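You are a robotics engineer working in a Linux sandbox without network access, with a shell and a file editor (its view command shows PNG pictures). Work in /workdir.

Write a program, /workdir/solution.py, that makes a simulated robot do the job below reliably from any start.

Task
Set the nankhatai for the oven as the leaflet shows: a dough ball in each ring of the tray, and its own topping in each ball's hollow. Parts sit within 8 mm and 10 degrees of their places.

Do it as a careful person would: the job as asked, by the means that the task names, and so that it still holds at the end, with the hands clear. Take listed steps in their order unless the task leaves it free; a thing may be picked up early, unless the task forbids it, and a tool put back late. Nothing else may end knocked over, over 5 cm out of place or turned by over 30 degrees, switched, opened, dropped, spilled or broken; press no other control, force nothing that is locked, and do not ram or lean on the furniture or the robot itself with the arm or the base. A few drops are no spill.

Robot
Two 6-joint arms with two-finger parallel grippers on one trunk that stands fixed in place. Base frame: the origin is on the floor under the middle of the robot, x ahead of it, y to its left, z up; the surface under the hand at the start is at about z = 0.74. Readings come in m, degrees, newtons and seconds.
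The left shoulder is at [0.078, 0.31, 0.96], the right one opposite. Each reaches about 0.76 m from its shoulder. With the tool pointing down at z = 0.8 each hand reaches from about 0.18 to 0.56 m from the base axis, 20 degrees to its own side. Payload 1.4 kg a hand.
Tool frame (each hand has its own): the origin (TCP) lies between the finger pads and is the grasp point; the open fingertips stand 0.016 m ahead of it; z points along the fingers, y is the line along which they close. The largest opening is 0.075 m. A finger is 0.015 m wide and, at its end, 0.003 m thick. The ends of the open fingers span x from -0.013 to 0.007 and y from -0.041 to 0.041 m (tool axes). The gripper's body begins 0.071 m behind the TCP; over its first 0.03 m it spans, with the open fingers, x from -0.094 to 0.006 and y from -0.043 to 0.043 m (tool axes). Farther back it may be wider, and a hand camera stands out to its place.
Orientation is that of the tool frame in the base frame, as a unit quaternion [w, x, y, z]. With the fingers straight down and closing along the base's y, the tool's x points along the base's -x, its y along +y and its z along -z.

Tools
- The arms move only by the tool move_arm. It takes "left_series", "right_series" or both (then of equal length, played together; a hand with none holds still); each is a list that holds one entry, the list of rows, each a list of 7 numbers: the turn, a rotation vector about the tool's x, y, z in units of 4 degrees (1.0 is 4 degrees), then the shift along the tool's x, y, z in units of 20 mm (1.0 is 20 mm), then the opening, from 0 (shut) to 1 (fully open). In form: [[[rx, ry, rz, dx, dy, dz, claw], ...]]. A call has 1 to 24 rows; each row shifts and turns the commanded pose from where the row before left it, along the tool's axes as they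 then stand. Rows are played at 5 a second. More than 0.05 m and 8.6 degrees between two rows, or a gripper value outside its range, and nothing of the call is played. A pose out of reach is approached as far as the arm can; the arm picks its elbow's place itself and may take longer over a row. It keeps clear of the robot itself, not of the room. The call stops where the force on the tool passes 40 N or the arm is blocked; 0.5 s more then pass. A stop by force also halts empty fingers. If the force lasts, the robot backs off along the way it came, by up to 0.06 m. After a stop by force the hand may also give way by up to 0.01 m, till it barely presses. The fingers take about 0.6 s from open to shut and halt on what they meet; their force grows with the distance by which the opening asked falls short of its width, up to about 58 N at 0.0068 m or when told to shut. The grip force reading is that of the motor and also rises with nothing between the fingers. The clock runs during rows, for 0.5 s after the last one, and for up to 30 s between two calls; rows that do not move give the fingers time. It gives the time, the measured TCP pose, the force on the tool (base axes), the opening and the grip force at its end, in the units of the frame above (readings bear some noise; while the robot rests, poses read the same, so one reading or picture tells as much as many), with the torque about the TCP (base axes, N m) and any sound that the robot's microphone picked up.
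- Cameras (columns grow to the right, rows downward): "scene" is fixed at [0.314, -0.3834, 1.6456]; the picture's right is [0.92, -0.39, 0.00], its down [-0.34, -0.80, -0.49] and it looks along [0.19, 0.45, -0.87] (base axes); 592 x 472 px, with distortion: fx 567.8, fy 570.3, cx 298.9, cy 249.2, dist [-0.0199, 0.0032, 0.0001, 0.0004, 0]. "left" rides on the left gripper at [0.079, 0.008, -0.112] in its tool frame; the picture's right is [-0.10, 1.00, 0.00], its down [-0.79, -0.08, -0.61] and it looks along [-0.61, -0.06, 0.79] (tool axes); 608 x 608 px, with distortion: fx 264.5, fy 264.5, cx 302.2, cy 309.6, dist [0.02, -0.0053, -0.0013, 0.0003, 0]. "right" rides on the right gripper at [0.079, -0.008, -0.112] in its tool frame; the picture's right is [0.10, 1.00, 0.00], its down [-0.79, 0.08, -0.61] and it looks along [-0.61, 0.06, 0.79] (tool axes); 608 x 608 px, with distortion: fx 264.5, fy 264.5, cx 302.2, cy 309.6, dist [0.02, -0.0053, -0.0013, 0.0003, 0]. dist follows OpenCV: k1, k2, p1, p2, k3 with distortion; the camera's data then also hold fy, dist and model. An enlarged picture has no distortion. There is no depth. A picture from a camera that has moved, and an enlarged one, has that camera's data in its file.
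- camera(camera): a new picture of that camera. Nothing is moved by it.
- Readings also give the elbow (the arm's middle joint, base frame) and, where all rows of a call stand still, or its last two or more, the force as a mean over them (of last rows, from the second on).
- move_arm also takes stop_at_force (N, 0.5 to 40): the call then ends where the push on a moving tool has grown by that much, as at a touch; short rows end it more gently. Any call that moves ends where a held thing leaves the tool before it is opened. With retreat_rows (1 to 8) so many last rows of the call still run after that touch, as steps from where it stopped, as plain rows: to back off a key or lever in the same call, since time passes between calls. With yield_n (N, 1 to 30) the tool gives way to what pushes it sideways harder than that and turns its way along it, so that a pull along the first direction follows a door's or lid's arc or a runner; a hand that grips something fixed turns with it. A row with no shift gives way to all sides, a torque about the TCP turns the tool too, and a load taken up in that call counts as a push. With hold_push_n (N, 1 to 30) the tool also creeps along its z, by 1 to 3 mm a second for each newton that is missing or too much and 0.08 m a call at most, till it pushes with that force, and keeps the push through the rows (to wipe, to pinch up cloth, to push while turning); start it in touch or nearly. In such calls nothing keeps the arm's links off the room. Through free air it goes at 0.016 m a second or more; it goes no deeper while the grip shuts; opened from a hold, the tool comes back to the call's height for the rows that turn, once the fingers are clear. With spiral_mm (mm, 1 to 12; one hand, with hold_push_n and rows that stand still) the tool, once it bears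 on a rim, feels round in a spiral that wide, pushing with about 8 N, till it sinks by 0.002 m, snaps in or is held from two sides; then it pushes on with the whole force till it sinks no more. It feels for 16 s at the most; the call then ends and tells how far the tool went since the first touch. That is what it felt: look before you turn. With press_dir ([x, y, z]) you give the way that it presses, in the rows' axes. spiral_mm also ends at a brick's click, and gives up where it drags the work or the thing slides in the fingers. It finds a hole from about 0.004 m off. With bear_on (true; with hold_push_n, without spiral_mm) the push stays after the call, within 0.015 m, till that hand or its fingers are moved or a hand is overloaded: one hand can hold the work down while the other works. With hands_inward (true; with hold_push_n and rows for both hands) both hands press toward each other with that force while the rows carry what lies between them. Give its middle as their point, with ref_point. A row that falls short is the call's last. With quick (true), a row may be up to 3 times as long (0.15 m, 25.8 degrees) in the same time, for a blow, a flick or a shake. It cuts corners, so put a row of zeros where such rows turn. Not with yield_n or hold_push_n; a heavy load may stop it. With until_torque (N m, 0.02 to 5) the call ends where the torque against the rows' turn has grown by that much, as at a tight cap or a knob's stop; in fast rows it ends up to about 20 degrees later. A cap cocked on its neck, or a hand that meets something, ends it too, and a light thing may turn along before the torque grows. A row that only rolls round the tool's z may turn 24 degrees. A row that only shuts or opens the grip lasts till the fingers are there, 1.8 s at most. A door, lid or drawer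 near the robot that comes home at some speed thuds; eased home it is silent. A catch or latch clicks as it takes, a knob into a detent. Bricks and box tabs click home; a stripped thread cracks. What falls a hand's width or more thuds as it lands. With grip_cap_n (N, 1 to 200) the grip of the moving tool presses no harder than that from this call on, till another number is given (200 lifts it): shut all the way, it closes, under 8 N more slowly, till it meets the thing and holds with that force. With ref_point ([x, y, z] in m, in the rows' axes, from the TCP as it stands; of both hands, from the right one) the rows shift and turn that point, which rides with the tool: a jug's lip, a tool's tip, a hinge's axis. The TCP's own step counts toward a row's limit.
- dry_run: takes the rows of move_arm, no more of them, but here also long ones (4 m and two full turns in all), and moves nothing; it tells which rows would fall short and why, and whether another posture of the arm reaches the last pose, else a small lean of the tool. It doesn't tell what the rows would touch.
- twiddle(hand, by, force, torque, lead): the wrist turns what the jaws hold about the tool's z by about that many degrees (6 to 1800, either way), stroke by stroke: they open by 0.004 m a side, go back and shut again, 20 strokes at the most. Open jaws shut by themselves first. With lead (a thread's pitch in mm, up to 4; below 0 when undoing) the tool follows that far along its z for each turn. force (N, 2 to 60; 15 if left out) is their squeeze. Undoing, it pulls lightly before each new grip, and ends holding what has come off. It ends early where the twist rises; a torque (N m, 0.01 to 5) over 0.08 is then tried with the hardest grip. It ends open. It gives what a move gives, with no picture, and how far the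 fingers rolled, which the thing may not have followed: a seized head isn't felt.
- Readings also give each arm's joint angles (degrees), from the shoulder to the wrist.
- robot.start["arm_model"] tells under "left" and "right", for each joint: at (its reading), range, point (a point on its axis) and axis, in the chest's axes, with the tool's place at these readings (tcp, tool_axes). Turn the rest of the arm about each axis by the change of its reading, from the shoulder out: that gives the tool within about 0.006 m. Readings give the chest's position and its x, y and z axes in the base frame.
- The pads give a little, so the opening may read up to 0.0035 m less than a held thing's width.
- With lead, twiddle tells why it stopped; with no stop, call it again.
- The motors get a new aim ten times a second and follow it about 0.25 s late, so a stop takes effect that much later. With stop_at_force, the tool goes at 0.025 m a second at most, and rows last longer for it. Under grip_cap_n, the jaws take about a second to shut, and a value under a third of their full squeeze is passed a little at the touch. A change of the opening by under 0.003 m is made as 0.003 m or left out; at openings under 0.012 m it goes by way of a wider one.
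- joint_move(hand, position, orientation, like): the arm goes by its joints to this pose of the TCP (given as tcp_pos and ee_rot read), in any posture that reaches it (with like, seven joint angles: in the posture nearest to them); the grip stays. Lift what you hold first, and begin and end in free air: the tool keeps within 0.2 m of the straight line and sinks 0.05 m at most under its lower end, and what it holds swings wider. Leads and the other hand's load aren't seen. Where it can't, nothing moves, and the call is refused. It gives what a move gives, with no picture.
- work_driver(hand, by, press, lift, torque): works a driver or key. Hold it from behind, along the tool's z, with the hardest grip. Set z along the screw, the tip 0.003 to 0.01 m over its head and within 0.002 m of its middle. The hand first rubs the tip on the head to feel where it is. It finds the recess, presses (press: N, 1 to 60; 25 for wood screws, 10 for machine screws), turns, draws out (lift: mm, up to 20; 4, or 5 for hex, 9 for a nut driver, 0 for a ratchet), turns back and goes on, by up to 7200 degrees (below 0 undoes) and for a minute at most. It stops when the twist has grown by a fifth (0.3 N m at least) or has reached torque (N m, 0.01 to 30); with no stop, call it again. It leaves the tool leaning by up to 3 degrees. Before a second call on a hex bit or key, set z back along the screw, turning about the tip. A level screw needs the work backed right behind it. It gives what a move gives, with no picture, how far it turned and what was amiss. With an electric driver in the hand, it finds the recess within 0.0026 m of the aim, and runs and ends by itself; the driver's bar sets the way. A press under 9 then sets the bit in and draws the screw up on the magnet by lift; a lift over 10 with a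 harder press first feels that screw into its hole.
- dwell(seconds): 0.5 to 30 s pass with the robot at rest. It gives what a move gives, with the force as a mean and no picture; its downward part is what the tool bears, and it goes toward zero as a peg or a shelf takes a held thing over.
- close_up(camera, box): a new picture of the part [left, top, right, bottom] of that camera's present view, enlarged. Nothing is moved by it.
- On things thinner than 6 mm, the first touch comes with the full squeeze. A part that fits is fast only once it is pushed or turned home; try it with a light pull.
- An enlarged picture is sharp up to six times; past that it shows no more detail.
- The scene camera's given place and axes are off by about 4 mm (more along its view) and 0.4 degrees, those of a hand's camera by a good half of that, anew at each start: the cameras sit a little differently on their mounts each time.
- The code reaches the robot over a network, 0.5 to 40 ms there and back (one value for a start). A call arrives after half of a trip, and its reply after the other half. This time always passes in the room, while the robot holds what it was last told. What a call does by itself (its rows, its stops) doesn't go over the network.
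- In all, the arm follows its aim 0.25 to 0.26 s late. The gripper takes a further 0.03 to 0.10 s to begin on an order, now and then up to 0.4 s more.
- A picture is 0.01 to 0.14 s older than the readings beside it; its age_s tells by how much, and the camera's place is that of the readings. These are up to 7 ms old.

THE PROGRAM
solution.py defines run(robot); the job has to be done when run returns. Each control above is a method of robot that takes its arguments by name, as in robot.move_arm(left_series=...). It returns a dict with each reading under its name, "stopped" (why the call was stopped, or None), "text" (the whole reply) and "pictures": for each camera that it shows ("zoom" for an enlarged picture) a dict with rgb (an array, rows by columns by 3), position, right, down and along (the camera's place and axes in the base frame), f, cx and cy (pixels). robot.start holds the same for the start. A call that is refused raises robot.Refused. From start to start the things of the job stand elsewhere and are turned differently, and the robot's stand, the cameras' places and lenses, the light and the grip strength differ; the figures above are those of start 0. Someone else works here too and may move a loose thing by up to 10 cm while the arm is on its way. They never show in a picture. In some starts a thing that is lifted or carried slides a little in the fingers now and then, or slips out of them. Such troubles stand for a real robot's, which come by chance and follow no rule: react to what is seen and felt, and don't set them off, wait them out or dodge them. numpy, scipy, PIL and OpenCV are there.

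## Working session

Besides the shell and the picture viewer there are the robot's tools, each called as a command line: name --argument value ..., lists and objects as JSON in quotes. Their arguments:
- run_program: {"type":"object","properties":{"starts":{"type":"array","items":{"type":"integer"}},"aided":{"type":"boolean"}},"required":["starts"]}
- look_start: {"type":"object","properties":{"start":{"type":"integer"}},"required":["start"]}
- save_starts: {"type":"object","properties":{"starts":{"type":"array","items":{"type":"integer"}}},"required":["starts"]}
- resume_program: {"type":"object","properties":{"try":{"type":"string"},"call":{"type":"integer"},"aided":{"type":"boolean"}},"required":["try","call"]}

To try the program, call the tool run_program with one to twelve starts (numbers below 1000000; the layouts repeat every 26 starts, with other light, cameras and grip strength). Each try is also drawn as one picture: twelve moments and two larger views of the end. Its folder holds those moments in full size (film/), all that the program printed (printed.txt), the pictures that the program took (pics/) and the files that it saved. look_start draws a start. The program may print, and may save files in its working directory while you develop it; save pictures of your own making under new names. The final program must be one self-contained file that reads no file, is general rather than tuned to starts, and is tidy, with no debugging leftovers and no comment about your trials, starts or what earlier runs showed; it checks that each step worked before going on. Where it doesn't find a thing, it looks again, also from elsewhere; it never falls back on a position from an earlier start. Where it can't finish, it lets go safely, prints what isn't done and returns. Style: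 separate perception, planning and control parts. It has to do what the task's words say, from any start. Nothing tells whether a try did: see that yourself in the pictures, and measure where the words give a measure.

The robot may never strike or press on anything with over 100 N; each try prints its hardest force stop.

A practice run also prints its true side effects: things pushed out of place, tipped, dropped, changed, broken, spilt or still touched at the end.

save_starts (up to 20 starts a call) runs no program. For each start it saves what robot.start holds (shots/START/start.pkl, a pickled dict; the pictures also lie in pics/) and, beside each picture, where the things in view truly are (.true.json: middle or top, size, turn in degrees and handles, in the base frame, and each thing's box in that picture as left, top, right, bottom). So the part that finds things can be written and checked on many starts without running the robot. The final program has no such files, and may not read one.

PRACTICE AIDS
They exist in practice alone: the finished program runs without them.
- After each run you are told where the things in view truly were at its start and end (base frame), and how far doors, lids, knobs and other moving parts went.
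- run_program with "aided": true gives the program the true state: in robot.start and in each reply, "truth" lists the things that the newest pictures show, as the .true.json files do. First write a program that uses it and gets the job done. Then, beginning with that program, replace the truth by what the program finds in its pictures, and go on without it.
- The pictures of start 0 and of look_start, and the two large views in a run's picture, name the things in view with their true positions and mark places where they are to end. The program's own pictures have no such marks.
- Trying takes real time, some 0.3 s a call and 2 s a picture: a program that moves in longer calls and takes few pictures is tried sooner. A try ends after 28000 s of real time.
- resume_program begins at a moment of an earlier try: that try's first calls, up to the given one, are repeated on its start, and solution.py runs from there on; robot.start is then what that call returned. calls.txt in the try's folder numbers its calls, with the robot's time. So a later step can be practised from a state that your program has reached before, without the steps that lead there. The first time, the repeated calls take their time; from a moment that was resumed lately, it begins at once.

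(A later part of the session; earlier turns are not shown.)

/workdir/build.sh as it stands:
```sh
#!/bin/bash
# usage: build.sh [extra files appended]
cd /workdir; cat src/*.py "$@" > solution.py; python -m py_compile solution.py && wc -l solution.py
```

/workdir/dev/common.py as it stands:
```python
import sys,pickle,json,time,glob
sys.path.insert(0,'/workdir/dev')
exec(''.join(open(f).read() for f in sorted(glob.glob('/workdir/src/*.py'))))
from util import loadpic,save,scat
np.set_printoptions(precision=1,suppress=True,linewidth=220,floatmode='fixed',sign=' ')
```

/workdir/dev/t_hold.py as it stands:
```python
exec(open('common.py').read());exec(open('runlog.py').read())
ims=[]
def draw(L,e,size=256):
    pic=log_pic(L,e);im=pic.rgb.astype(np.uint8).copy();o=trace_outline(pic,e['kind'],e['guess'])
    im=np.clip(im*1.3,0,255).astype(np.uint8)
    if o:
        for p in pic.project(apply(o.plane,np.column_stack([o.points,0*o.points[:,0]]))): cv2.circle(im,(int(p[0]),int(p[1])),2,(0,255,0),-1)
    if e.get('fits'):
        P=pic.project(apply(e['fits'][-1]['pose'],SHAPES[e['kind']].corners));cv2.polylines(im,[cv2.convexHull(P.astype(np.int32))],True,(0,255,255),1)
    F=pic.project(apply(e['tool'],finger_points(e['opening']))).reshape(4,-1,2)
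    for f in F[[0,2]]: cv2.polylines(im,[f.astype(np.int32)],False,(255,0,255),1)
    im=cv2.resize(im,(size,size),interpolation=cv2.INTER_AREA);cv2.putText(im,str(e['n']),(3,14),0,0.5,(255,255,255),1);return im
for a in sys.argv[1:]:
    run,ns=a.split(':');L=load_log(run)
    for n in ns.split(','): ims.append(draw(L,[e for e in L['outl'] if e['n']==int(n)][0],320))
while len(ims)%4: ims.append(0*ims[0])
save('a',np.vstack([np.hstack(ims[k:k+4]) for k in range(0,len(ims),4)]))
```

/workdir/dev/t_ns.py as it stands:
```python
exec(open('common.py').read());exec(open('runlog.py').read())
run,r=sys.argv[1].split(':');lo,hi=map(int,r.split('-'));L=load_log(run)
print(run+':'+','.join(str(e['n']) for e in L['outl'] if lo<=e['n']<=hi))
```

run_program --starts '[150,151,152,153,154,155,156,157,158,159,160,161]'

```text
start 150: the program ran to its end; ended at 1399 s after 712 calls; force stops 0; side effects: none; picture: runs/035_start150/film.png
truly, at the start (base frame, m): lined oven tray middle [0.513, 0.173, 0.746], turned -89.0 degrees; cardamom dough ball middle [0.535, 0.47, 0.756], turned -90.0 degrees; whole almond middle [0.592, -0.099, 0.752], turned 147.0 degrees; cardamom dough ball middle [0.618, 0.387, 0.756], turned -72.0 degrees; whole almond middle [0.612, -0.134, 0.752], turned 160.0 degrees; cardamom dough ball middle [0.433, 0.557, 0.756], turned -28.0 degrees; whole almond middle [0.49, -0.099, 0.752], turned 7.0 degrees; rose dough ball middle [0.433, 0.408, 0.756], turned 80.0 degrees; candied cherry middle [0.447, -0.115, 0.755], turned 35.0 degrees; rose dough ball middle [0.527, 0.573, 0.756], turned 139.0 degrees; candied cherry middle [0.394, -0.185, 0.748], turned 150.0 degrees; rose dough ball middle [0.609, 0.47, 0.756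], turned -90.0 degrees; candied cherry middle [0.527, -0.091, 0.755], turned -114.0 degrees; cocoa dough ball middle [0.609, 0.544, 0.756], turned -90.0 degrees; pistachio kernel middle [0.472, -0.171, 0.753], turned 121.0 degrees; cocoa dough ball middle [0.461, 0.47, 0.756], turned -90.0 degrees
truly, at the end (base frame, m): lined oven tray middle [0.513, 0.173, 0.746], turned -89.0 degrees; cardamom dough ball middle [0.579, 0.174, 0.752], turned -130.0 degrees; whole almond middle [0.577, 0.175, 0.762], turned -89.0 degrees; cardamom dough ball middle [0.581, 0.09, 0.752], turned -85.0 degrees; whole almond middle [0.581, 0.261, 0.762], turned -90.0 degrees; cardamom dough ball middle [0.58, 0.259, 0.752], turned 77.0 degrees; whole almond middle [0.583, 0.089, 0.762], turned -85.0 degrees; rose dough ball middle [0.512, 0.257, 0.752], turned -108.0 degrees; candied cherry middle [0.515, 0.173, 0.764], turned 95.0 degrees; rose dough ball middle [0.513, 0.173, 0.752], turned 88.0 degrees; candied cherry middle [0.512, 0.258, 0.764], turned -165.0 degrees; rose dough ball middle [0.514, 0.088, 0.752], turned -107.0 degrees; candied cherry middle [0.515, 0.088, 0.764], turned -54.0 degrees; cocoa dough ball middle [0.446, 0.087, 0.752], turned -161.0 degrees; pistachio kernel middle [0.447, 0.088, 0.762], turned -90.0 degrees; cocoa dough ball middle [0.444, 0.258, 0.752], turned -103.0 degrees
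all parts are in place

start 151: the program ran to its end; ended at 2018 s after 1045 calls; force stops 0; side effects: none; picture: runs/035_start151/film.png
truly, at the start (base frame, m): lined oven tray middle [0.538, 0.056, 0.746], turned -176.0 degrees; cardamom dough ball middle [0.517, 0.373, 0.756], turned 164.0 degrees; cardamom dough ball middle [0.609, 0.296, 0.756], turned -90.0 degrees; whole almond middle [0.582, -0.097, 0.744], turned -29.0 degrees; cardamom dough ball middle [0.447, 0.439, 0.756], turned -176.0 degrees; whole almond middle [0.598, -0.262, 0.752], turned -148.0 degrees; rose dough ball middle [0.422, 0.245, 0.753], turned 115.0 degrees; candied cherry middle [0.549, -0.223, 0.755], turned -168.0 degrees; rose dough ball middle [0.535, 0.444, 0.756], turned -90.0 degrees; candied cherry middle [0.505, -0.082, 0.747], turned 27.0 degrees; rose dough ball middle [0.645, 0.372, 0.756], turned 126.0 degrees; candied cherry middle [0.52, -0.174, 0.755], turned -132.0 degrees; cocoa dough ball middle [0.609, 0.444, 0.756], turned -90.0 degrees; pistachio kernel middle [0.537, -0.136, 0.753], turned -90.0 degrees; cocoa dough ball middle [0.415, 0.342, 0.755], turned 41.0 degrees; pistachio kernel middle [0.421, -0.169, 0.746], turned 74.0 degrees
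truly, at the end (base frame, m): lined oven tray middle [0.538, 0.056, 0.746], turned -176.0 degrees; cardamom dough ball middle [0.54, -0.013, 0.752], turned 34.0 degrees; whole almond middle [0.46, -0.019, 0.762], turned -175.0 degrees; cardamom dough ball middle [0.63, -0.005, 0.752], turned -115.0 degrees; whole almond middle [0.629, -0.009, 0.762], turned -177.0 degrees; cardamom dough ball middle [0.46, -0.019, 0.752], turned 130.0 degrees; whole almond middle [0.542, -0.015, 0.762], turned -177.0 degrees; rose dough ball middle [0.453, 0.051, 0.752], turned -85.0 degrees; candied cherry middle [0.625, 0.063, 0.764], turned -179.0 degrees; rose dough ball middle [0.54, 0.056, 0.752], turned -160.0 degrees; candied cherry middle [0.453, 0.051, 0.764], turned -41.0 degrees; rose dough ball middle [0.624, 0.063, 0.752], turned 128.0 degrees; candied cherry middle [0.541, 0.057, 0.764], turned -37.0 degrees; cocoa dough ball middle [0.619, 0.129, 0.752], turned -98.0 degrees; pistachio kernel middle [0.448, 0.119, 0.762], turned -175.0 degrees; cocoa dough ball middle [0.449, 0.117, 0.752], turned -81.0 degrees
all parts are in place

start 152: the program ran to its end; ended at 1598 s after 822 calls; force stops 0; side effects: none; picture: runs/035_start152/film.png
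truly, at the start (base frame, m): lined oven tray middle [0.544, 0.225, 0.746], turned -89.0 degrees; cardamom dough ball middle [0.524, 0.516, 0.756], turned -21.0 degrees; whole almond middle [0.617, 0.038, 0.746], turned 94.0 degrees; cardamom dough ball middle [0.609, 0.446, 0.756], turned -90.0 degrees; whole almond middle [0.493, -0.176, 0.746], turned 1.0 degrees; cardamom dough ball middle [0.435, 0.587, 0.756], turned -107.0 degrees; whole almond middle [0.612, -0.137, 0.752], turned -169.0 degrees; rose dough ball middle [0.438, 0.439, 0.756], turned 137.0 degrees; candied cherry middle [0.492, 0.052, 0.748], turned 173.0 degrees; rose dough ball middle [0.535, 0.594, 0.756], turned -90.0 degrees; candied cherry middle [0.569, -0.152, 0.755], turned -9.0 degrees; rose dough ball middle [0.591, 0.53, 0.756], turned -60.0 degrees; candied cherry middle [0.451, -0.02, 0.755], turned 124.0 degrees; cocoa dough ball middle [0.615, 0.618, 0.756], turned -84.0 degrees; pistachio kernel middle [0.459, -0.095, 0.753], turned 157.0 degrees; cocoa dough ball middle [0.461, 0.52, 0.756], turned -90.0 degrees
truly, at the end (base frame, m): lined oven tray middle [0.544, 0.225, 0.746], turned -89.0 degrees; cardamom dough ball middle [0.612, 0.227, 0.752], turned -17.0 degrees; whole almond middle [0.614, 0.227, 0.762], turned -88.0 degrees; cardamom dough ball middle [0.612, 0.142, 0.752], turned -145.0 degrees; whole almond middle [0.613, 0.142, 0.762], turned -89.0 degrees; cardamom dough ball middle [0.61, 0.311, 0.752], turned -179.0 degrees; whole almond middle [0.61, 0.313, 0.762], turned -91.0 degrees; rose dough ball middle [0.542, 0.311, 0.752], turned -32.0 degrees; candied cherry middle [0.541, 0.311, 0.764], turned 152.0 degrees; rose dough ball middle [0.543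, 0.224, 0.752], turned -149.0 degrees; candied cherry middle [0.544, 0.139, 0.764], turned -19.0 degrees; rose dough ball middle [0.546, 0.14, 0.752], turned -106.0 degrees; candied cherry middle [0.544, 0.224, 0.764], turned 155.0 degrees; cocoa dough ball middle [0.476, 0.138, 0.752], turned -124.0 degrees; pistachio kernel middle [0.473, 0.312, 0.762], turned -88.0 degrees; cocoa dough ball middle [0.475, 0.309, 0.752], turned 90.0 degrees
all parts are in place

start 153: the program ran to its end; ended at 2637 s after 1329 calls; force stops 0; side effects: none; picture: runs/035_start153/film.png
truly, at the start (base frame, m): lined oven tray middle [0.553, 0.228, 0.746], turned -92.0 degrees; cardamom dough ball middle [0.519, 0.54, 0.756], turned -82.0 degrees; whole almond middle [0.62, -0.002, 0.744], turned 110.0 degrees; cardamom dough ball middle [0.615, 0.461, 0.756], turned -88.0 degrees; whole almond middle [0.491, -0.067, 0.752], turned -52.0 degrees; cardamom dough ball middle [0.414, 0.626, 0.754], turned 99.0 degrees; whole almond middle [0.422, 0.049, 0.744], turned 23.0 degrees; rose dough ball middle [0.448, 0.424, 0.756], turned -74.0 degrees; candied cherry middle [0.49, -0.142, 0.755], turned 104.0 degrees; rose dough ball middle [0.544, 0.619, 0.756], turned 92.0 degrees; candied cherry middle [0.539, -0.041, 0.755], turned 159.0 degrees; rose dough ball middle [0.6, 0.526, 0.756], turned 5.0 degrees; candied cherry middle [0.513, 0.055, 0.747], turned -93.0 degrees; cocoa dough ball middle [0.478, 0.608, 0.756], turned 73.0 degrees; pistachio kernel middle [0.421, -0.04, 0.749], turned 16.0 degrees; cocoa dough ball middle [0.42, 0.485, 0.755], turned -164.0 degrees
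truly, at the end (base frame, m): lined oven tray middle [0.553, 0.228, 0.746], turned -92.0 degrees; cardamom dough ball middle [0.622, 0.226, 0.752], turned -84.0 degrees; whole almond middle [0.619, 0.14, 0.762], turned -93.0 degrees; cardamom dough ball middle [0.618, 0.141, 0.752], turned -138.0 degrees; whole almond middle [0.623, 0.309, 0.762], turned -89.0 degrees; cardamom dough ball middle [0.621, 0.31, 0.752], turned -53.0 degrees; whole almond middle [0.623, 0.227, 0.762], turned -91.0 degrees; rose dough ball middle [0.552, 0.229, 0.752], turned -167.0 degrees; candied cherry middle [0.553, 0.229, 0.764], turned 148.0 degrees; rose dough ball middle [0.553, 0.312, 0.752], turned 59.0 degrees; candied cherry middle [0.55, 0.142, 0.764], turned 174.0 degrees; rose dough ball middle [0.55, 0.142, 0.752], turned -58.0 degrees; candied cherry middle [0.553, 0.313, 0.764], turned -6.0 degrees; cocoa dough ball middle [0.486, 0.232, 0.752], turned 89.0 degrees; pistachio kernel middle [0.486, 0.232, 0.762], turned -91.0 degrees; cocoa dough ball middle [0.486, 0.315, 0.752], turned 94.0 degrees
all parts are in place

start 154: the program ran to its end; ended at 1665 s after 844 calls; force stops 0; side effects: none; picture: runs/035_start154/film.png
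truly, at the start (base frame, m): lined oven tray middle [0.514, 0.167, 0.746], turned -92.0 degrees; cardamom dough ball middle [0.536, 0.472, 0.756], turned -94.0 degrees; whole almond middle [0.628, -0.153, 0.746], turned 110.0 degrees; cardamom dough ball middle [0.652, 0.403, 0.755], turned -177.0 degrees; whole almond middle [0.565, -0.153, 0.752], turned 180.0 degrees; cardamom dough ball middle [0.42, 0.544, 0.754], turned 114.0 degrees; whole almond middle [0.529, -0.06, 0.752], turned 2.0 degrees; rose dough ball middle [0.456, 0.404, 0.756], turned -94.0 degrees; candied cherry middle [0.404, -0.175, 0.747], turned 12.0 degrees; rose dough ball middle [0.541, 0.546, 0.756], turned -94.0 degrees; candied cherry middle [0.436, -0.11, 0.755], turned 2.0 degrees; rose dough ball middle [0.61, 0.466, 0.756], turned -94.0 degrees; candied cherry middle [0.399, -0.035, 0.747], turned -18.0 degrees; cocoa dough ball middle [0.65, 0.539, 0.756], turned 110.0 degrees; pistachio kernel middle [0.561, -0.015, 0.753], turned -112.0 degrees; cocoa dough ball middle [0.462, 0.478, 0.756], turned -94.0 degrees
truly, at the end (base frame, m): lined oven tray middle [0.514, 0.167, 0.746], turned -92.0 degrees; cardamom dough ball middle [0.58, 0.166, 0.752], turned 104.0 degrees; whole almond middle [0.584, 0.251, 0.762], turned -92.0 degrees; cardamom dough ball middle [0.578, 0.081, 0.752], turned 134.0 degrees; whole almond middle [0.58, 0.081, 0.762], turned -92.0 degrees; cardamom dough ball middle [0.584, 0.251, 0.752], turned 15.0 degrees; whole almond middle [0.579, 0.166, 0.762], turned -92.0 degrees; rose dough ball middle [0.517, 0.252, 0.752], turned 68.0 degrees; candied cherry middle [0.512, 0.082, 0.764], turned 10.0 degrees; rose dough ball middle [0.513,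 0.167, 0.752], turned -125.0 degrees; candied cherry middle [0.517, 0.254, 0.764], turned 30.0 degrees; rose dough ball middle [0.509, 0.082, 0.752], turned -159.0 degrees; candied cherry middle [0.514, 0.167, 0.764], turned -2.0 degrees; cocoa dough ball middle [0.441, 0.086, 0.752], turned 32.0 degrees; pistachio kernel middle [0.447, 0.255, 0.762], turned -92.0 degrees; cocoa dough ball middle [0.448, 0.254, 0.752], turned -96.0 degrees
all parts are in place

start 155: the program ran to its end; ended at 1893 s after 960 calls; force stops 0; side effects: none; picture: runs/035_start155/film.png
truly, at the start (base frame, m): lined oven tray middle [0.541, 0.177, 0.746], turned -89.0 degrees; cardamom dough ball middle [0.525, 0.465, 0.756], turned 103.0 degrees; whole almond middle [0.485, -0.199, 0.75], turned 144.0 degrees; cardamom dough ball middle [0.596, 0.398, 0.756], turned -141.0 degrees; whole almond middle [0.517, -0.202, 0.746], turned 166.0 degrees; cardamom dough ball middle [0.461, 0.544, 0.756], turned -90.0 degrees; whole almond middle [0.418, -0.14, 0.744], turned 86.0 degrees; rose dough ball middle [0.455, 0.364, 0.756], turned 104.0 degrees; candied cherry middle [0.592, -0.041, 0.755], turned -115.0 degrees; rose dough ball middle [0.535, 0.544, 0.756], turned -90.0 degrees; candied cherry middle [0.524, -0.037, 0.755], turned 143.0 degrees; rose dough ball middle [0.609, 0.47, 0.756], turned -90.0 degrees; candied cherry middle [0.505, -0.138, 0.755], turned -148.0 degrees; cocoa dough ball middle [0.618, 0.555, 0.756], turned 127.0 degrees; pistachio kernel middle [0.422, -0.04, 0.745], turned -100.0 degrees; cocoa dough ball middle [0.461, 0.47, 0.756], turned -90.0 degrees
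truly, at the end (base frame, m): lined oven tray middle [0.541, 0.177, 0.746], turned -89.0 degrees; cardamom dough ball middle [0.609, 0.178, 0.752], turned 118.0 degrees; whole almond middle [0.609, 0.18, 0.762], turned -88.0 degrees; cardamom dough ball middle [0.61, 0.092, 0.752], turned 159.0 degrees; whole almond middle [0.61, 0.093, 0.762], turned -91.0 degrees; cardamom dough ball middle [0.609, 0.264, 0.752], turned -122.0 degrees; whole almond middle [0.608, 0.263, 0.762], turned -89.0 degrees; rose dough ball middle [0.542, 0.262, 0.752], turned -64.0 degrees; candied cherry middle [0.541, 0.263, 0.764], turned -84.0 degrees; rose dough ball middle [0.541, 0.177, 0.752], turned 0.0 degrees; candied cherry middle [0.542, 0.177, 0.764], turned 143.0 degrees; rose dough ball middle [0.542, 0.091, 0.752], turned -132.0 degrees; candied cherry middle [0.542, 0.091, 0.764], turned -132.0 degrees; cocoa dough ball middle [0.473, 0.09, 0.752], turned 70.0 degrees; pistachio kernel middle [0.472, 0.261, 0.762], turned -89.0 degrees; cocoa dough ball middle [0.473, 0.262, 0.752], turned 90.0 degrees
all parts are in place

start 156: the program ran to its end; ended at 1599 s after 822 calls; force stops 0; side effects: none; picture: runs/035_start156/film.png
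truly, at the start (base frame, m): lined oven tray middle [0.54, 0.125, 0.746], turned -90.0 degrees; cardamom dough ball middle [0.559, 0.423, 0.756], turned -103.0 degrees; whole almond middle [0.571, -0.084, 0.752], turned 41.0 degrees; cardamom dough ball middle [0.618, 0.346, 0.756], turned -93.0 degrees; whole almond middle [0.409, -0.155, 0.744], turned -99.0 degrees; cardamom dough ball middle [0.478, 0.502, 0.756], turned -93.0 degrees; whole almond middle [0.423, -0.051, 0.746], turned -156.0 degrees; rose dough ball middle [0.443, 0.372, 0.756], turned 101.0 degrees; candied cherry middle [0.478, -0.162, 0.755], turned -5.0 degrees; rose dough ball middle [0.552, 0.498, 0.756], turned -93.0 degrees; candied cherry middle [0.554, -0.189, 0.755], turned 127.0 degrees; rose dough ball middle [0.646, 0.417, 0.756], turned -30.0 degrees; candied cherry middle [0.474, -0.039, 0.747], turned -76.0 degrees; cocoa dough ball middle [0.636, 0.514, 0.756], turned 33.0 degrees; pistachio kernel middle [0.454, -0.239, 0.753], turned 23.0 degrees; cocoa dough ball middle [0.474, 0.428, 0.756], turned -93.0 degrees
truly, at the end (base frame, m): lined oven tray middle [0.54, 0.125, 0.746], turned -90.0 degrees; cardamom dough ball middle [0.603, 0.126, 0.752], turned -91.0 degrees; whole almond middle [0.603, 0.125, 0.762], turned -89.0 degrees; cardamom dough ball middle [0.608, 0.04, 0.752], turned -96.0 degrees; whole almond middle [0.61, 0.041, 0.762], turned -90.0 degrees; cardamom dough ball middle [0.608, 0.209, 0.752], turned 12.0 degrees; whole almond middle [0.607, 0.209, 0.762], turned -90.0 degrees; rose dough ball middle [0.54, 0.21, 0.752], turned -67.0 degrees; candied cherry middle [0.539, 0.124, 0.764], turned 24.0 degrees; rose dough ball middle [0.539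, 0.125, 0.752], turned -5.0 degrees; candied cherry middle [0.541, 0.041, 0.764], turned 171.0 degrees; rose dough ball middle [0.538, 0.04, 0.752], turned -47.0 degrees; candied cherry middle [0.541, 0.209, 0.764], turned 12.0 degrees; cocoa dough ball middle [0.47, 0.04, 0.752], turned 2.0 degrees; pistachio kernel middle [0.472, 0.21, 0.762], turned -90.0 degrees; cocoa dough ball middle [0.471, 0.21, 0.752], turned -125.0 degrees
all parts are in place

start 157: the program ran to its end; ended at 1966 s after 999 calls; force stops 0; side effects: none; picture: runs/035_start157/film.png
truly, at the start (base frame, m): lined oven tray middle [0.532, 0.087, 0.746], turned -90.0 degrees; cardamom dough ball middle [0.538, 0.388, 0.756], turned -93.0 degrees; whole almond middle [0.627, -0.129, 0.746], turned -72.0 degrees; cardamom dough ball middle [0.609, 0.311, 0.756], turned -93.0 degrees; whole almond middle [0.462, -0.116, 0.752], turned 84.0 degrees; cardamom dough ball middle [0.468, 0.465, 0.756], turned -93.0 degrees; whole almond middle [0.423, -0.157, 0.744], turned 96.0 degrees; rose dough ball middle [0.462, 0.283, 0.756], turned -165.0 degrees; candied cherry middle [0.437, -0.192, 0.755], turned -11.0 degrees; rose dough ball middle [0.542, 0.462, 0.756], turned -93.0 degrees; candied cherry middle [0.435, -0.239, 0.755], turned 5.0 degrees; rose dough ball middle [0.626, 0.394, 0.756], turned -87.0 degrees; candied cherry middle [0.511, -0.276, 0.755], turned 30.0 degrees; cocoa dough ball middle [0.615, 0.459, 0.756], turned -93.0 degrees; pistachio kernel middle [0.465, -0.295, 0.753], turned -55.0 degrees; cocoa dough ball middle [0.439, 0.404, 0.756], turned 19.0 degrees
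truly, at the end (base frame, m): lined oven tray middle [0.532, 0.087, 0.746], turned -90.0 degrees; cardamom dough ball middle [0.597, 0.088, 0.752], turned 177.0 degrees; whole almond middle [0.6, 0.001, 0.762], turned -91.0 degrees; cardamom dough ball middle [0.598, 0.002, 0.752], turned -169.0 degrees; whole almond middle [0.599, 0.17, 0.762], turned -87.0 degrees; cardamom dough ball middle [0.599, 0.17, 0.752], turned -170.0 degrees; whole almond middle [0.597, 0.088, 0.762], turned -88.0 degrees; rose dough ball middle [0.53, 0.172, 0.752], turned 166.0 degrees; candied cherry middle [0.531, 0.089, 0.764], turned 94.0 degrees; rose dough ball middle [0.531, 0.088, 0.752], turned -141.0 degrees; candied cherry middle [0.531, 0.174, 0.764], turned -10.0 degrees; rose dough ball middle [0.531, 0.001, 0.752], turned -145.0 degrees; candied cherry middle [0.533, 0.001, 0.764], turned 89.0 degrees; cocoa dough ball middle [0.463, 0.002, 0.752], turned -121.0 degrees; pistachio kernel middle [0.465, 0.002, 0.762], turned -90.0 degrees; cocoa dough ball middle [0.464, 0.171, 0.752], turned -177.0 degrees
all parts are in place

start 158: the program ran to its end; ended at 1516 s after 794 calls; force stops 0; side effects: none; picture: runs/035_start158/film.png
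truly, at the start (base frame, m): lined oven tray middle [0.549, 0.034, 0.746], turned -84.0 degrees; cardamom dough ball middle [0.533, 0.343, 0.756], turned -92.0 degrees; whole almond middle [0.576, -0.149, 0.749], turned -132.0 degrees; cardamom dough ball middle [0.636, 0.237, 0.756], turned -33.0 degrees; whole almond middle [0.459, -0.345, 0.752], turned -107.0 degrees; cardamom dough ball middle [0.463, 0.42, 0.756], turned -92.0 degrees; whole almond middle [0.609, -0.215, 0.752], turned -18.0 degrees; rose dough ball middle [0.464, 0.254, 0.756], turned 167.0 degrees; candied cherry middle [0.399, -0.248, 0.747], turned 70.0 degrees; rose dough ball middle [0.537, 0.417, 0.756], turned -92.0 degrees; candied cherry middle [0.571, -0.203, 0.755], turned -46.0 degrees; rose dough ball middle [0.625, 0.327, 0.756], turned 38.0 degrees; candied cherry middle [0.392, -0.19, 0.749], turned -101.0 degrees; cocoa dough ball middle [0.611, 0.414, 0.756], turned -92.0 degrees; pistachio kernel middle [0.489, -0.167, 0.753], turned -23.0 degrees; cocoa dough ball middle [0.438, 0.354, 0.756], turned 89.0 degrees
truly, at the end (base frame, m): lined oven tray middle [0.549, 0.034, 0.746], turned -84.0 degrees; cardamom dough ball middle [0.615, 0.042, 0.752], turned -129.0 degrees; whole almond middle [0.608, 0.128, 0.762], turned -84.0 degrees; cardamom dough ball middle [0.625, -0.042, 0.752], turned -28.0 degrees; whole almond middle [0.627, -0.043, 0.762], turned -83.0 degrees; cardamom dough ball middle [0.606, 0.128, 0.752], turned -100.0 degrees; whole almond middle [0.616, 0.041, 0.762], turned -83.0 degrees; rose dough ball middle [0.539, 0.119, 0.752], turned 146.0 degrees; candied cherry middle [0.541, 0.118, 0.764], turned 113.0 degrees; rose dough ball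 middle [0.548, 0.034, 0.752], turned 168.0 degrees; candied cherry middle [0.558, -0.051, 0.764], turned -10.0 degrees; rose dough ball middle [0.558, -0.05, 0.752], turned 0.0 degrees; candied cherry middle [0.549, 0.035, 0.764], turned 152.0 degrees; cocoa dough ball middle [0.491, -0.058, 0.752], turned -143.0 degrees; pistachio kernel middle [0.491, -0.059, 0.762], turned -84.0 degrees; cocoa dough ball middle [0.472, 0.11, 0.752], turned 140.0 degrees
all parts are in place

start 159: the program ran to its end; ended at 1603 s after 831 calls; force stops 0; side effects: none; picture: runs/035_start159/film.png
truly, at the start (base frame, m): lined oven tray middle [0.547, 0.12, 0.746], turned -89.0 degrees; cardamom dough ball middle [0.535, 0.421, 0.756], turned -90.0 degrees; whole almond middle [0.507, -0.142, 0.752], turned 55.0 degrees; cardamom dough ball middle [0.593, 0.333, 0.756], turned 11.0 degrees; whole almond middle [0.594, -0.152, 0.752], turned 146.0 degrees; cardamom dough ball middle [0.473, 0.51, 0.756], turned 2.0 degrees; whole almond middle [0.61, -0.113, 0.752], turned 166.0 degrees; rose dough ball middle [0.471, 0.341, 0.756], turned 69.0 degrees; candied cherry middle [0.431, -0.204, 0.755], turned 36.0 degrees; rose dough ball middle [0.535, 0.495, 0.756], turned -90.0 degrees; candied cherry middle [0.528, -0.069, 0.755], turned -11.0 degrees; rose dough ball middle [0.631, 0.408, 0.756], turned -108.0 degrees; candied cherry middle [0.437, -0.255, 0.747], turned 160.0 degrees; cocoa dough ball middle [0.623, 0.497, 0.756], turned -40.0 degrees; pistachio kernel middle [0.506, -0.287, 0.745], turned -1.0 degrees; cocoa dough ball middle [0.415, 0.413, 0.755], turned 135.0 degrees
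truly, at the end (base frame, m): lined oven tray middle [0.547, 0.12, 0.746], turned -89.0 degrees; cardamom dough ball middle [0.615, 0.119, 0.752], turned -179.0 degrees; whole almond middle [0.615, 0.205, 0.762], turned -90.0 degrees; cardamom dough ball middle [0.616, 0.036, 0.752], turned 18.0 degrees; whole almond middle [0.617, 0.119, 0.762], turned -89.0 degrees; cardamom dough ball middle [0.614, 0.205, 0.752], turned 105.0 degrees; whole almond middle [0.617, 0.036, 0.762], turned -89.0 degrees; rose dough ball middle [0.547, 0.118, 0.752], turned 41.0 degrees; candied cherry middle [0.545, 0.203, 0.764], turned 95.0 degrees; rose dough ball middle [0.545, 0.204, 0.752], turned -132.0 degrees; candied cherry middle [0.549, 0.119, 0.764], turned -25.0 degrees; rose dough ball middle [0.547, 0.035, 0.752], turned -136.0 degrees; candied cherry middle [0.548, 0.035, 0.764], turned 102.0 degrees; cocoa dough ball middle [0.478, 0.035, 0.752], turned -99.0 degrees; pistachio kernel middle [0.479, 0.204, 0.762], turned -89.0 degrees; cocoa dough ball middle [0.478, 0.203, 0.752], turned 17.0 degrees
all parts are in place

start 160: the program ran to its end; ended at 1569 s after 827 calls; force stops 0; side effects: none; picture: runs/035_start160/film.png
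truly, at the start (base frame, m): lined oven tray middle [0.527, 0.248, 0.746], turned -89.0 degrees; cardamom dough ball middle [0.538, 0.541, 0.756], turned -96.0 degrees; whole almond middle [0.424, -0.135, 0.746], turned -80.0 degrees; cardamom dough ball middle [0.604, 0.459, 0.756], turned -96.0 degrees; whole almond middle [0.438, 0.033, 0.752], turned -38.0 degrees; cardamom dough ball middle [0.427, 0.623, 0.755], turned -118.0 degrees; whole almond middle [0.574, -0.047, 0.752], turned 149.0 degrees; rose dough ball middle [0.447, 0.46, 0.756], turned -27.0 degrees; candied cherry middle [0.492, -0.144, 0.755], turned 13.0 degrees; rose dough ball middle [0.546, 0.614, 0.756], turned -96.0 degrees; candied cherry middle [0.51, 0.064, 0.748], turned -158.0 degrees; rose dough ball middle [0.612, 0.533, 0.756], turned -96.0 degrees; candied cherry middle [0.583, -0.108, 0.755], turned 95.0 degrees; cocoa dough ball middle [0.619, 0.607, 0.756], turned -96.0 degrees; pistachio kernel middle [0.526, -0.131, 0.753], turned -65.0 degrees; cocoa dough ball middle [0.435, 0.562, 0.756], turned 176.0 degrees
truly, at the end (base frame, m): lined oven tray middle [0.527, 0.248, 0.746], turned -89.0 degrees; cardamom dough ball middle [0.594, 0.249, 0.752], turned -97.0 degrees; whole almond middle [0.594, 0.335, 0.762], turned -89.0 degrees; cardamom dough ball middle [0.593, 0.165, 0.752], turned -154.0 degrees; whole almond middle [0.595, 0.248, 0.762], turned -89.0 degrees; cardamom dough ball middle [0.593, 0.333, 0.752], turned 92.0 degrees; whole almond middle [0.594, 0.165, 0.762], turned -89.0 degrees; rose dough ball middle [0.525, 0.333, 0.752], turned 169.0 degrees; candied cherry middle [0.528, 0.16, 0.764], turned 14.0 degrees; rose dough ball middle [0.528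, 0.247, 0.752], turned -141.0 degrees; candied cherry middle [0.523, 0.331, 0.764], turned -85.0 degrees; rose dough ball middle [0.528, 0.162, 0.752], turned -144.0 degrees; candied cherry middle [0.528, 0.246, 0.764], turned 156.0 degrees; cocoa dough ball middle [0.461, 0.161, 0.752], turned -110.0 degrees; pistachio kernel middle [0.458, 0.248, 0.762], turned -88.0 degrees; cocoa dough ball middle [0.458, 0.33, 0.752], turned -64.0 degrees
all parts are in place

start 161: the program ran to its end; ended at 1759 s after 891 calls; force stops 0; side effects: bt top4 broken; picture: runs/035_start161/film.png
truly, at the start (base frame, m): lined oven tray middle [0.54, 0.125, 0.746], turned -90.0 degrees; cardamom dough ball middle [0.542, 0.429, 0.756], turned -92.0 degrees; whole almond middle [0.444, -0.101, 0.752], turned 125.0 degrees; cardamom dough ball middle [0.651, 0.316, 0.756], turned 50.0 degrees; whole almond middle [0.594, -0.152, 0.752], turned -15.0 degrees; cardamom dough ball middle [0.426, 0.527, 0.755], turned -133.0 degrees; whole almond middle [0.444, -0.217, 0.752], turned -127.0 degrees; rose dough ball middle [0.443, 0.327, 0.756], turned 173.0 degrees; candied cherry middle [0.497, -0.038, 0.747], turned 12.0 degrees; rose dough ball middle [0.528, 0.526, 0.756], turned 9.0 degrees; candied cherry middle [0.654, -0.206, 0.747], turned -134.0 degrees; rose dough ball middle [0.616, 0.427, 0.756], turned -92.0 degrees; candied cherry middle [0.484, -0.112, 0.755], turned 89.0 degrees; cocoa dough ball middle [0.613, 0.524, 0.756], turned -14.0 degrees; pistachio kernel middle [0.542, -0.137, 0.753], turned -111.0 degrees; cocoa dough ball middle [0.468, 0.431, 0.756], turned -92.0 degrees
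truly, at the end (base frame, m): lined oven tray middle [0.54, 0.125, 0.746], turned -90.0 degrees; cardamom dough ball middle [0.61, 0.21, 0.752], turned -107.0 degrees; whole almond middle [0.609, 0.209, 0.762], turned -90.0 degrees; cardamom dough ball middle [0.607, 0.125, 0.752], turned 32.0 degrees; whole almond middle [0.608, 0.039, 0.762], turned -89.0 degrees; cardamom dough ball middle [0.608, 0.04, 0.752], turned 64.0 degrees; whole almond middle [0.607, 0.123, 0.762], turned -92.0 degrees; rose dough ball middle [0.542, 0.209, 0.752], turned 9.0 degrees; candied cherry middle [0.541, 0.211, 0.764], turned 87.0 degrees; rose dough ball middle [0.54, 0.125, 0.752], turned -19.0 degrees; candied cherry middle [0.541, 0.039, 0.764], turned 144.0 degrees; rose dough ball middle [0.542, 0.04, 0.752], turned -108.0 degrees; candied cherry middle [0.538, 0.126, 0.764], turned 109.0 degrees; cocoa dough ball middle [0.47, 0.041, 0.752], turned -61.0 degrees; pistachio kernel middle [0.469, 0.039, 0.762], turned -91.0 degrees; cocoa dough ball middle [0.473, 0.211, 0.752], turned 75.0 degrees
all parts are in place
```

```bash
cd /workdir; ./build.sh; grep -n "" runs/035_start161/trace.txt | cut -d: -f2- | awk '/cherry/{f=1} f' | sed 's/  */ /g' | cut -c1-190 | head -90; python dev/t_pinch.py 035 | cut -c1-420
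```

```text
2245 solution.py
[472 994s] inspect cherry [495.7 -33.5 747.0] t0 yaw0 58 
[472 994s] PLAN cherry left w17.8 gap6.0 y-83 p30 r-0 r0.20 -> ring 3 [ 541.6 214.5 765.0] t0 yaw75 y-8 p30 r-0 drop 3.0 risk 0.36 1.9s
[476 1008s] remeasure cherry [ 1.3 0.2 -0.1] ok 
[478 1012s] settle True calls 2 miss [-0.6 -0.5 0.5] rot [-0.1 0.1 -0.1] elbow 62 F [-3.8, 2.8, 1.2]
[479 1013s] opening 16.9 -> 17.6 calls 1 1.0s grip 1.1
[480 1013s] hold [ 0.0 0.0 0.0] [ 0.0 0.0 0.0] w17.6/1.1N t0 
[484 1018s] hold [ 0.0 0.0 0.0] [ 0.0 0.0 0.0] w17.6/1.1N t43 
[487 1025s] hold [ 0.0 0.0 0.0] [ 0.0 0.0 0.0] w17.6/0.8N t0 
[488 1028s] settle True calls 1 miss [-0.4 0.8 0.6] rot [ 0.3 0.0 0.2] elbow 98 F [-2.9, 1.3, 1.3]
[489 1028s] opening 24.8 -> 24.5 calls 1 0.7s grip 0.1
[495 1039s] inspect cherry [ 540.4 214.9 765.0] t0 yaw0 40 PLACE off [-1.3 0.4 -0.0] turn 0.0 ring 3
[501 1056s] inspect cherry [ 652.0 -199.0 747.4] t160 yaw-8 25 
[501 1056s] PLAN cherry right w18.0 gap9.0 y6 p43 r4 r0.21 -> ring None [ 330.0 -270.0 749.0] t89 yaw-6 y86 p-28 r-8 drop 0.8 risk 4.73 2.1s
[503 1062s] remeasure cherry [-0.4 -1.7 -1.6] ok 
[510 1075s] settle True calls 7 miss [ 1.5 0.6 0.8] rot [ 0.3 -0.1 0.4] elbow 80 F [-4.1, 0.3, 1.4]
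[511 1076s] opening 17.1 -> 17.6 calls 1 0.9s grip 0.3
[512 1078s] opening 36.0 -> 35.6 calls 1 1.8s grip 0.0
[513 1079s] opening 16.1 -> 17.3 calls 1 0.9s grip 2.3
[514 1079s] hold [ 0.0 0.0 0.0] [ 0.0 0.0 0.0] w17.3/2.3N t160 
[518 1084s] hold [ 0.0 0.0 0.0] [ 0.0 0.0 0.0] w17.3/2.5N t108 
[521 1090s] hold [ 0.0 0.0 0.0] [ 0.0 0.0 0.0] w17.3/2.6N t89 
[523 1094s] settle True calls 2 miss [ 0.7 0.6 0.8] rot [-0.1 -0.2 0.4] elbow 125 F [-1.4, -1.5, 3.6]
[524 1095s] opening 25.0 -> 25.2 calls 1 0.7s grip 0.1
[530 1106s] inspect cherry [ 333.9 -265.7 749.0] t90 yaw-86 31 
[530 1106s] PLAN cherry right w17.8 gap6.0 y95 p45 r7 r0.29 -> ring 5 [ 542.3 44.9 765.0] t4 yaw105 y-81 p-42 r3 drop 6.1 risk 1.10 2.3s
[533 1117s] remeasure cherry [-0.3 -0.2 -0.4] ok 
[536 1123s] settle True calls 3 miss [-1.2 0.4 -0.9] rot [ 0.3 0.3 -0.6] elbow 121 F [-2.1, 0.8, 2.3]
[537 1125s] opening 16.9 -> 17.3 calls 1 1.6s grip 0.1
[538 1126s] opening 29.8 -> 30.2 calls 1 1.0s grip 0.1
[539 1127s] opening 15.9 -> 16.2 calls 1 0.9s grip 0.1
[540 1128s] opening 29.8 -> 29.9 calls 1 0.9s grip 0.0
[541 1129s] opening 14.9 -> 16.2 calls 1 1.0s grip 6.5
[542 1129s] hold [ 0.0 0.0 0.0] [ 0.0 0.0 0.0] w16.2/6.5N t90 
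[546 1135s] hold [ 0.0 0.0 0.0] [ 0.0 0.0 0.0] w15.8/9.2N t33 
[551 1148s] hold [ 0.0 0.0 0.0] [ 0.0 0.0 0.0] w15.8/9.5N t4 
[552 1151s] settle True calls 1 miss [ 0.9 -0.3 1.1] rot [ 0.1 -0.4 0.1] elbow 49 F [-0.3, -0.1, 1.1]
[553 1152s] opening 24.8 -> 24.8 calls 1 0.9s grip 0.0
[565 1174s] inspect cherry [ 539.9 46.7 761.4] t101 yaw-67 BAD1,1,0,1 PLACE off [-2.3 1.8 -3.6] turn 101.2 ring None
[565 1174s] PLAN cherry left w18.0 gap3.0 y-67 p42 r-0 r1.17 -> ring None [ 300.0 300.0 749.3] t26 yaw-86 y95 p-33 r2 drop 0.8 risk 2.90 2.1s
[565 1174s] FREEING ('left', 'w18.6', 'y-50 p36 r-0', 'r0.87', '[ 360.0 60.0 749.0] t101 yaw-92', 'risk 1.30')
[568 1193s] remeasure cherry CHANGED BAD 
[569 1194s] TRANSFER FAILED
[580 1218s] inspect cherry [ 541.1 45.6 765.0] t0 yaw-85 0,0,1,4 PLACE off [-1.1 0.7 -0.0] turn 0.0 ring 5
[587 1235s] inspect cherry [ 485.3 -108.1 755.0] t0 yaw-170 28 
[587 1235s] PLAN cherry left w18.0 gap9.0 y-35 p33 r-0 r0.19 -> ring 4 [ 540.4 130.9 765.0] t0 yaw-150 y-15 p33 r-0 drop 3.0 risk 0.36 0.9s
[592 1249s] remeasure cherry [-0.4 0.4 -0.8] ok 
[594 1253s] settle True calls 2 miss [ 0.2 -0.5 0.1] rot [-0.4 0.3 -0.0] elbow 60 F [-4.3, 3.6, 1.3]
[595 1254s] opening 17.1 -> 17.6 calls 1 1.0s grip 1.0
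[596 1254s] hold [ 0.0 0.0 0.0] [ 0.0 0.0 0.0] w17.6/1.0N t0 
[601 1263s] hold [ 0.0 0.0 0.0] [ 0.0 0.0 0.0] w17.6/0.6N t32 
[604 1269s] hold [ 0.0 0.0 0.0] [ 0.0 0.0 0.0] w17.6/1.3N t0 
[606 1274s] settle True calls 2 miss [-0.9 -0.0 0.6] rot [-0.4 -0.2 -0.2] elbow 93 F [-3.1, 2.1, 0.8]
[607 1275s] opening 25.0 -> 24.5 calls 1 0.9s grip 0.0
[613 1286s] inspect cherry [ 536.4 131.3 765.0] t0 yaw-150 28 PLACE off [-4.1 0.3 -0.0] turn 0.0 ring 4
[618 1295s] inspect pistachio [415.8 -39.2 745.0] t180 yaw82 25 
[618 1295s] PLAN pistachio right w11.4 gap4.5 y82 p47 r0 r0.56 -> ring None [ 360.0 -180.0 749.9] t96 yaw137 y100 p-37 r4 drop 0.8 risk 5.71 3.4s
[622 1311s] no outline pistachio [415.8 -39.2 745.0]
[622 1311s] remeasure pistachio CHANGED 
[623 1312s] TRANSFER FAILED
[625 1316s] no outline pistachio [415.8 -39.2 745.0]
[626 1316s] observe: gone ['pist(416,-39,745)0.94'] new ['pist(395,9,745)0.91']
[626 1316s] inspect pistachio [415.8 -39.2 745.0] GONE 
[631 1324s] inspect pistachio [ 394.5 7.3 745.0] t180 yaw82 12 
[631 1324s] PLAN pistachio right w11.4 gap6.0 y72 p47 r-3 r0.87 -> ring None [ 360.0 -210.0 749.8] t96 yaw146 y89 p-37 r0 drop 0.8 risk 5.65 4.3s
[633 1332s] remeasure pistachio [ 0.1 0.6 -0.1] ok 
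[634 1334s] settle True calls 1 miss [ 0.9 -0.2 -0.2] rot [-0.1 -0.2 -0.3] elbow 126 F [-1.7, -1.8, 1.2]
[635 1335s] opening 10.2 -> 10.8 calls 1 0.9s grip 3.3
[636 1335s] hold [-0.3 0.3 0.8] [-1.4 -2.6 -3.7] ok w10.8/3.3N t177 
[641 1344s] hold [-0.0 -0.0 -0.0] [-0.1 -0.0 0.0] ok w10.4/3.7N t124 
[645 1353s] hold [-0.0 0.0 -0.0] [ 0.1 -0.1 0.0] ok w10.4/4.2N t99 
[646 1356s] settle True calls 1 miss [-1.4 0.9 -0.0] rot [-0.1 0.1 0.5] elbow 98 F [-2.5, -1.2, 2.9]
[647 1357s] opening 18.5 -> 18.7 calls 1 1.0s grip 0.2
[651 1360s] observe: gone ['pist(359,-209,750)0.91'] new ['pist(363,-224,745)0.91']
[651 1360s] inspect pistachio [ 358.6 -209.1 750.4] GONE 
[656 1369s] inspect pistachio [ 363.3 -223.5 745.0] t180 yaw130 13 
[656 1369s] PLAN pistachio right w11.4 gap9.0 y-51 p-30 r1 r0.14 -> ring None [ 480.0 -180.0 757.7] t99 yaw-175 y-29 p50 r-6 drop 0.8 risk 5.74 3.2s
[659 1380s] remeasure pistachio [ 0.8 -0.2 0.5] ok 
[661 1384s] settle True calls 2 miss [ 0.8 -0.8 -0.7] rot [-0.1 -0.2 0.1] elbow 97 F [-1.9, 0.8, 0.5]
[662 1385s] opening 10.2 -> 10.8 calls 1 0.9s grip 1.2
[663 1385s] hold [ 0.0 0.2 -0.0] [-0.4 0.4 0.7] ok w10.8/1.2N t179 
[667 1389s] hold [-0.0 0.1 -0.0] [-0.0 0.0 0.0] ok w10.8/1.5N t155 
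[670 1395s] hold [ 0.0 0.0 0.0] [ 0.0 0.0 0.0] BAD w10.8/1.6N t100 
[671 1397s] settle True calls 1 miss [ 0.4 2.2 -0.2] rot [ 0.0 -0.2 0.3] elbow 118 F [-2.5, -1.9, 1.4]
[672 1398s] opening 18.5 -> 18.7 calls 1 0.7s grip 0.1
[676 1403s] observe: gone ['pist(480,-178,758)0.91'] new ['pist(494,-183,753)0.90']
[676 1403s] inspect pistachio [ 480.4 -177.8 758.3] GONE 
[681 1413s] inspect pistachio [ 540.4 -132.6 753.0] t0 yaw-110 20 
[681 1413s] PLAN pistachio right w11.4 gap9.0 y70 p33 r-0 r0.18 -> ring 8 [ 468.8 45.4 763.0] t0 yaw-90 y90 p33 r-0 drop 1.1 risk 0.29 1.2s
[683 1418s] remeasure pistachio [ 1.3 0.8 -0.1] ok 
[685 1422s] settle True calls 2 miss [-0.6 0.3 -1.1] rot [ 0.6 0.3 0.0] elbow 84 F [-4.2, 0.0, 0.4]
almond w8.9 3 squeeze 0.9
    0.1/2.1N -0.2/3.7N -0.2/3.7N | long: []
almond w13.8 29 squeeze 1.4
    -0.3/2.3N -0.5/2.8N -1.2/2.9N -0.5/2.9N -0.6/3.2N -0.5/3.6N -0.6/3.8N -0.5/4.0N -0.6/4.0N -0.5/4.1N -0.7/4.2N -0.6/4.3N -0.6/4.4N -0.9/4.4N -0.6/4.6N -0.7/4.7N -0.5/4.7N -0.9/4.8N -0.5/4.8N -0.7/4.9N -0.7/5.0N -0.9/5.2N -0.9/5.5N -0.7/5.6N -0.9/5.8N -0.9/5.9N -0.9/6.2N -0.8/6.8N -0.8/7.3N | long: [('start155', 599, -0.8, 0.9, 7.3), ('start152', 517, -0.9, 0.9, 6.2), ('start153', 399, -0.8, 0.9, 6.8)]
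almond w23.4 52 squeeze 1.6
    -1.1/0.1N*1.4s -3.2/0.1N -1.3/0.3N -1.8/0.9N -2.2/2.0N -0.8/3.3N -0.7/3.5N -0.6/3.7N -0.8/3.8N -0.6/3.8N -0.6/3.9N -0.7/4.0N -0.7/4.1N -0.7/4.1N -0.6/4.1N -0.8/4.3N -0.6/4.3N -0.7/4.4N -0.8/4.5N -0.6/4.5N -0.6/4.7N -0.7/4.9N -0.8/5.4N -0.7/5.5N -0.8/5.6N -1.0/7.1N | long: [('start155', 539, -1.1, 1.4, 0.1), ('start152', 406, -1.9, 1.6, 49.7), ('start156', 551, -1.0, 0.9, 7.1)]
ball w41.4 109 squeeze 3.3
    long: [('start151', 218, -3.1, 1.6, 1.2), ('start151', 252, -3.1, 1.6, 0.9), ('start151', 345, -3.1, 1.5, 0.9), ('start161', 87, -3.2, 1.6, 1.4), ('start161', 238, -3.2, 1.6, 0.8), ('start161', 271, -3.2, 1.6, 0.7), ('start161', 327, -3.2, 1.6, 0.8), ('start155', 117, -2.7, 1.3, 0.6), ('start155', 231, -4.7, 1.7, 2.0), ('start155', 260, -4.3, 1.4, 1.8), ('start155', 287, -3.2, 1.6, 0.9), ('start155', 316, -4.5, 1
cherry w17.9 46 squeeze 0.9
    -0.2/0.1N -0.4/0.3N -0.4/0.4N -0.5/0.5N -0.9/0.6N -1.0/0.7N -0.7/0.7N -0.5/0.8N -0.6/1.0N -0.5/1.0N -0.3/1.1N -0.8/1.2N -0.9/1.2N -0.7/1.2N -0.8/1.3N -1.0/1.5N*1.3s -0.5/1.6N -0.4/1.6N -1.1/1.6N -1.0/1.7N -0.5/1.8N -0.7/2.2N -0.5/2.5N | long: [('start161', 537, -0.5, 1.6, 0.1), ('start156', 582, -1.0, 1.3, 1.5)]
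pistachio w10.0 1 squeeze 0.2
    -0.4/2.5N | long: []
pistachio w11.4 54 squeeze 1.2
    -1.1/0.2N -0.5/0.7N -0.6/1.2N -0.6/1.3N -0.5/1.5N -0.6/1.8N -0.9/1.9N -0.8/2.1N -1.0/2.1N -0.8/2.3N -0.6/2.4N -1.0/2.5N -0.8/2.6N -0.8/2.7N -1.0/3.0N -1.0/3.2N -1.0/3.5N -1.1/3.9N | long: [('start161', 739, -1.0, 1.5, 4.0), ('start158', 649, -0.9, 1.5, 2.7)]
pistachio w20.2 15 squeeze 1.4
    -1.7/0.0N -1.0/0.6N -0.9/1.0N -0.8/1.7N -0.7/2.0N -1.1/2.0N -0.9/2.0N -2.0/2.1N -1.0/2.1N -0.8/2.4N -0.9/2.4N -0.8/2.6N -1.0/3.0N -1.0/3.0N -1.0/3.1N | long: []
```

```bash
cd /workdir/dev; python t_hold.py $(python t_ns.py 035_start161:524-580)
```

```text
(no output)
```

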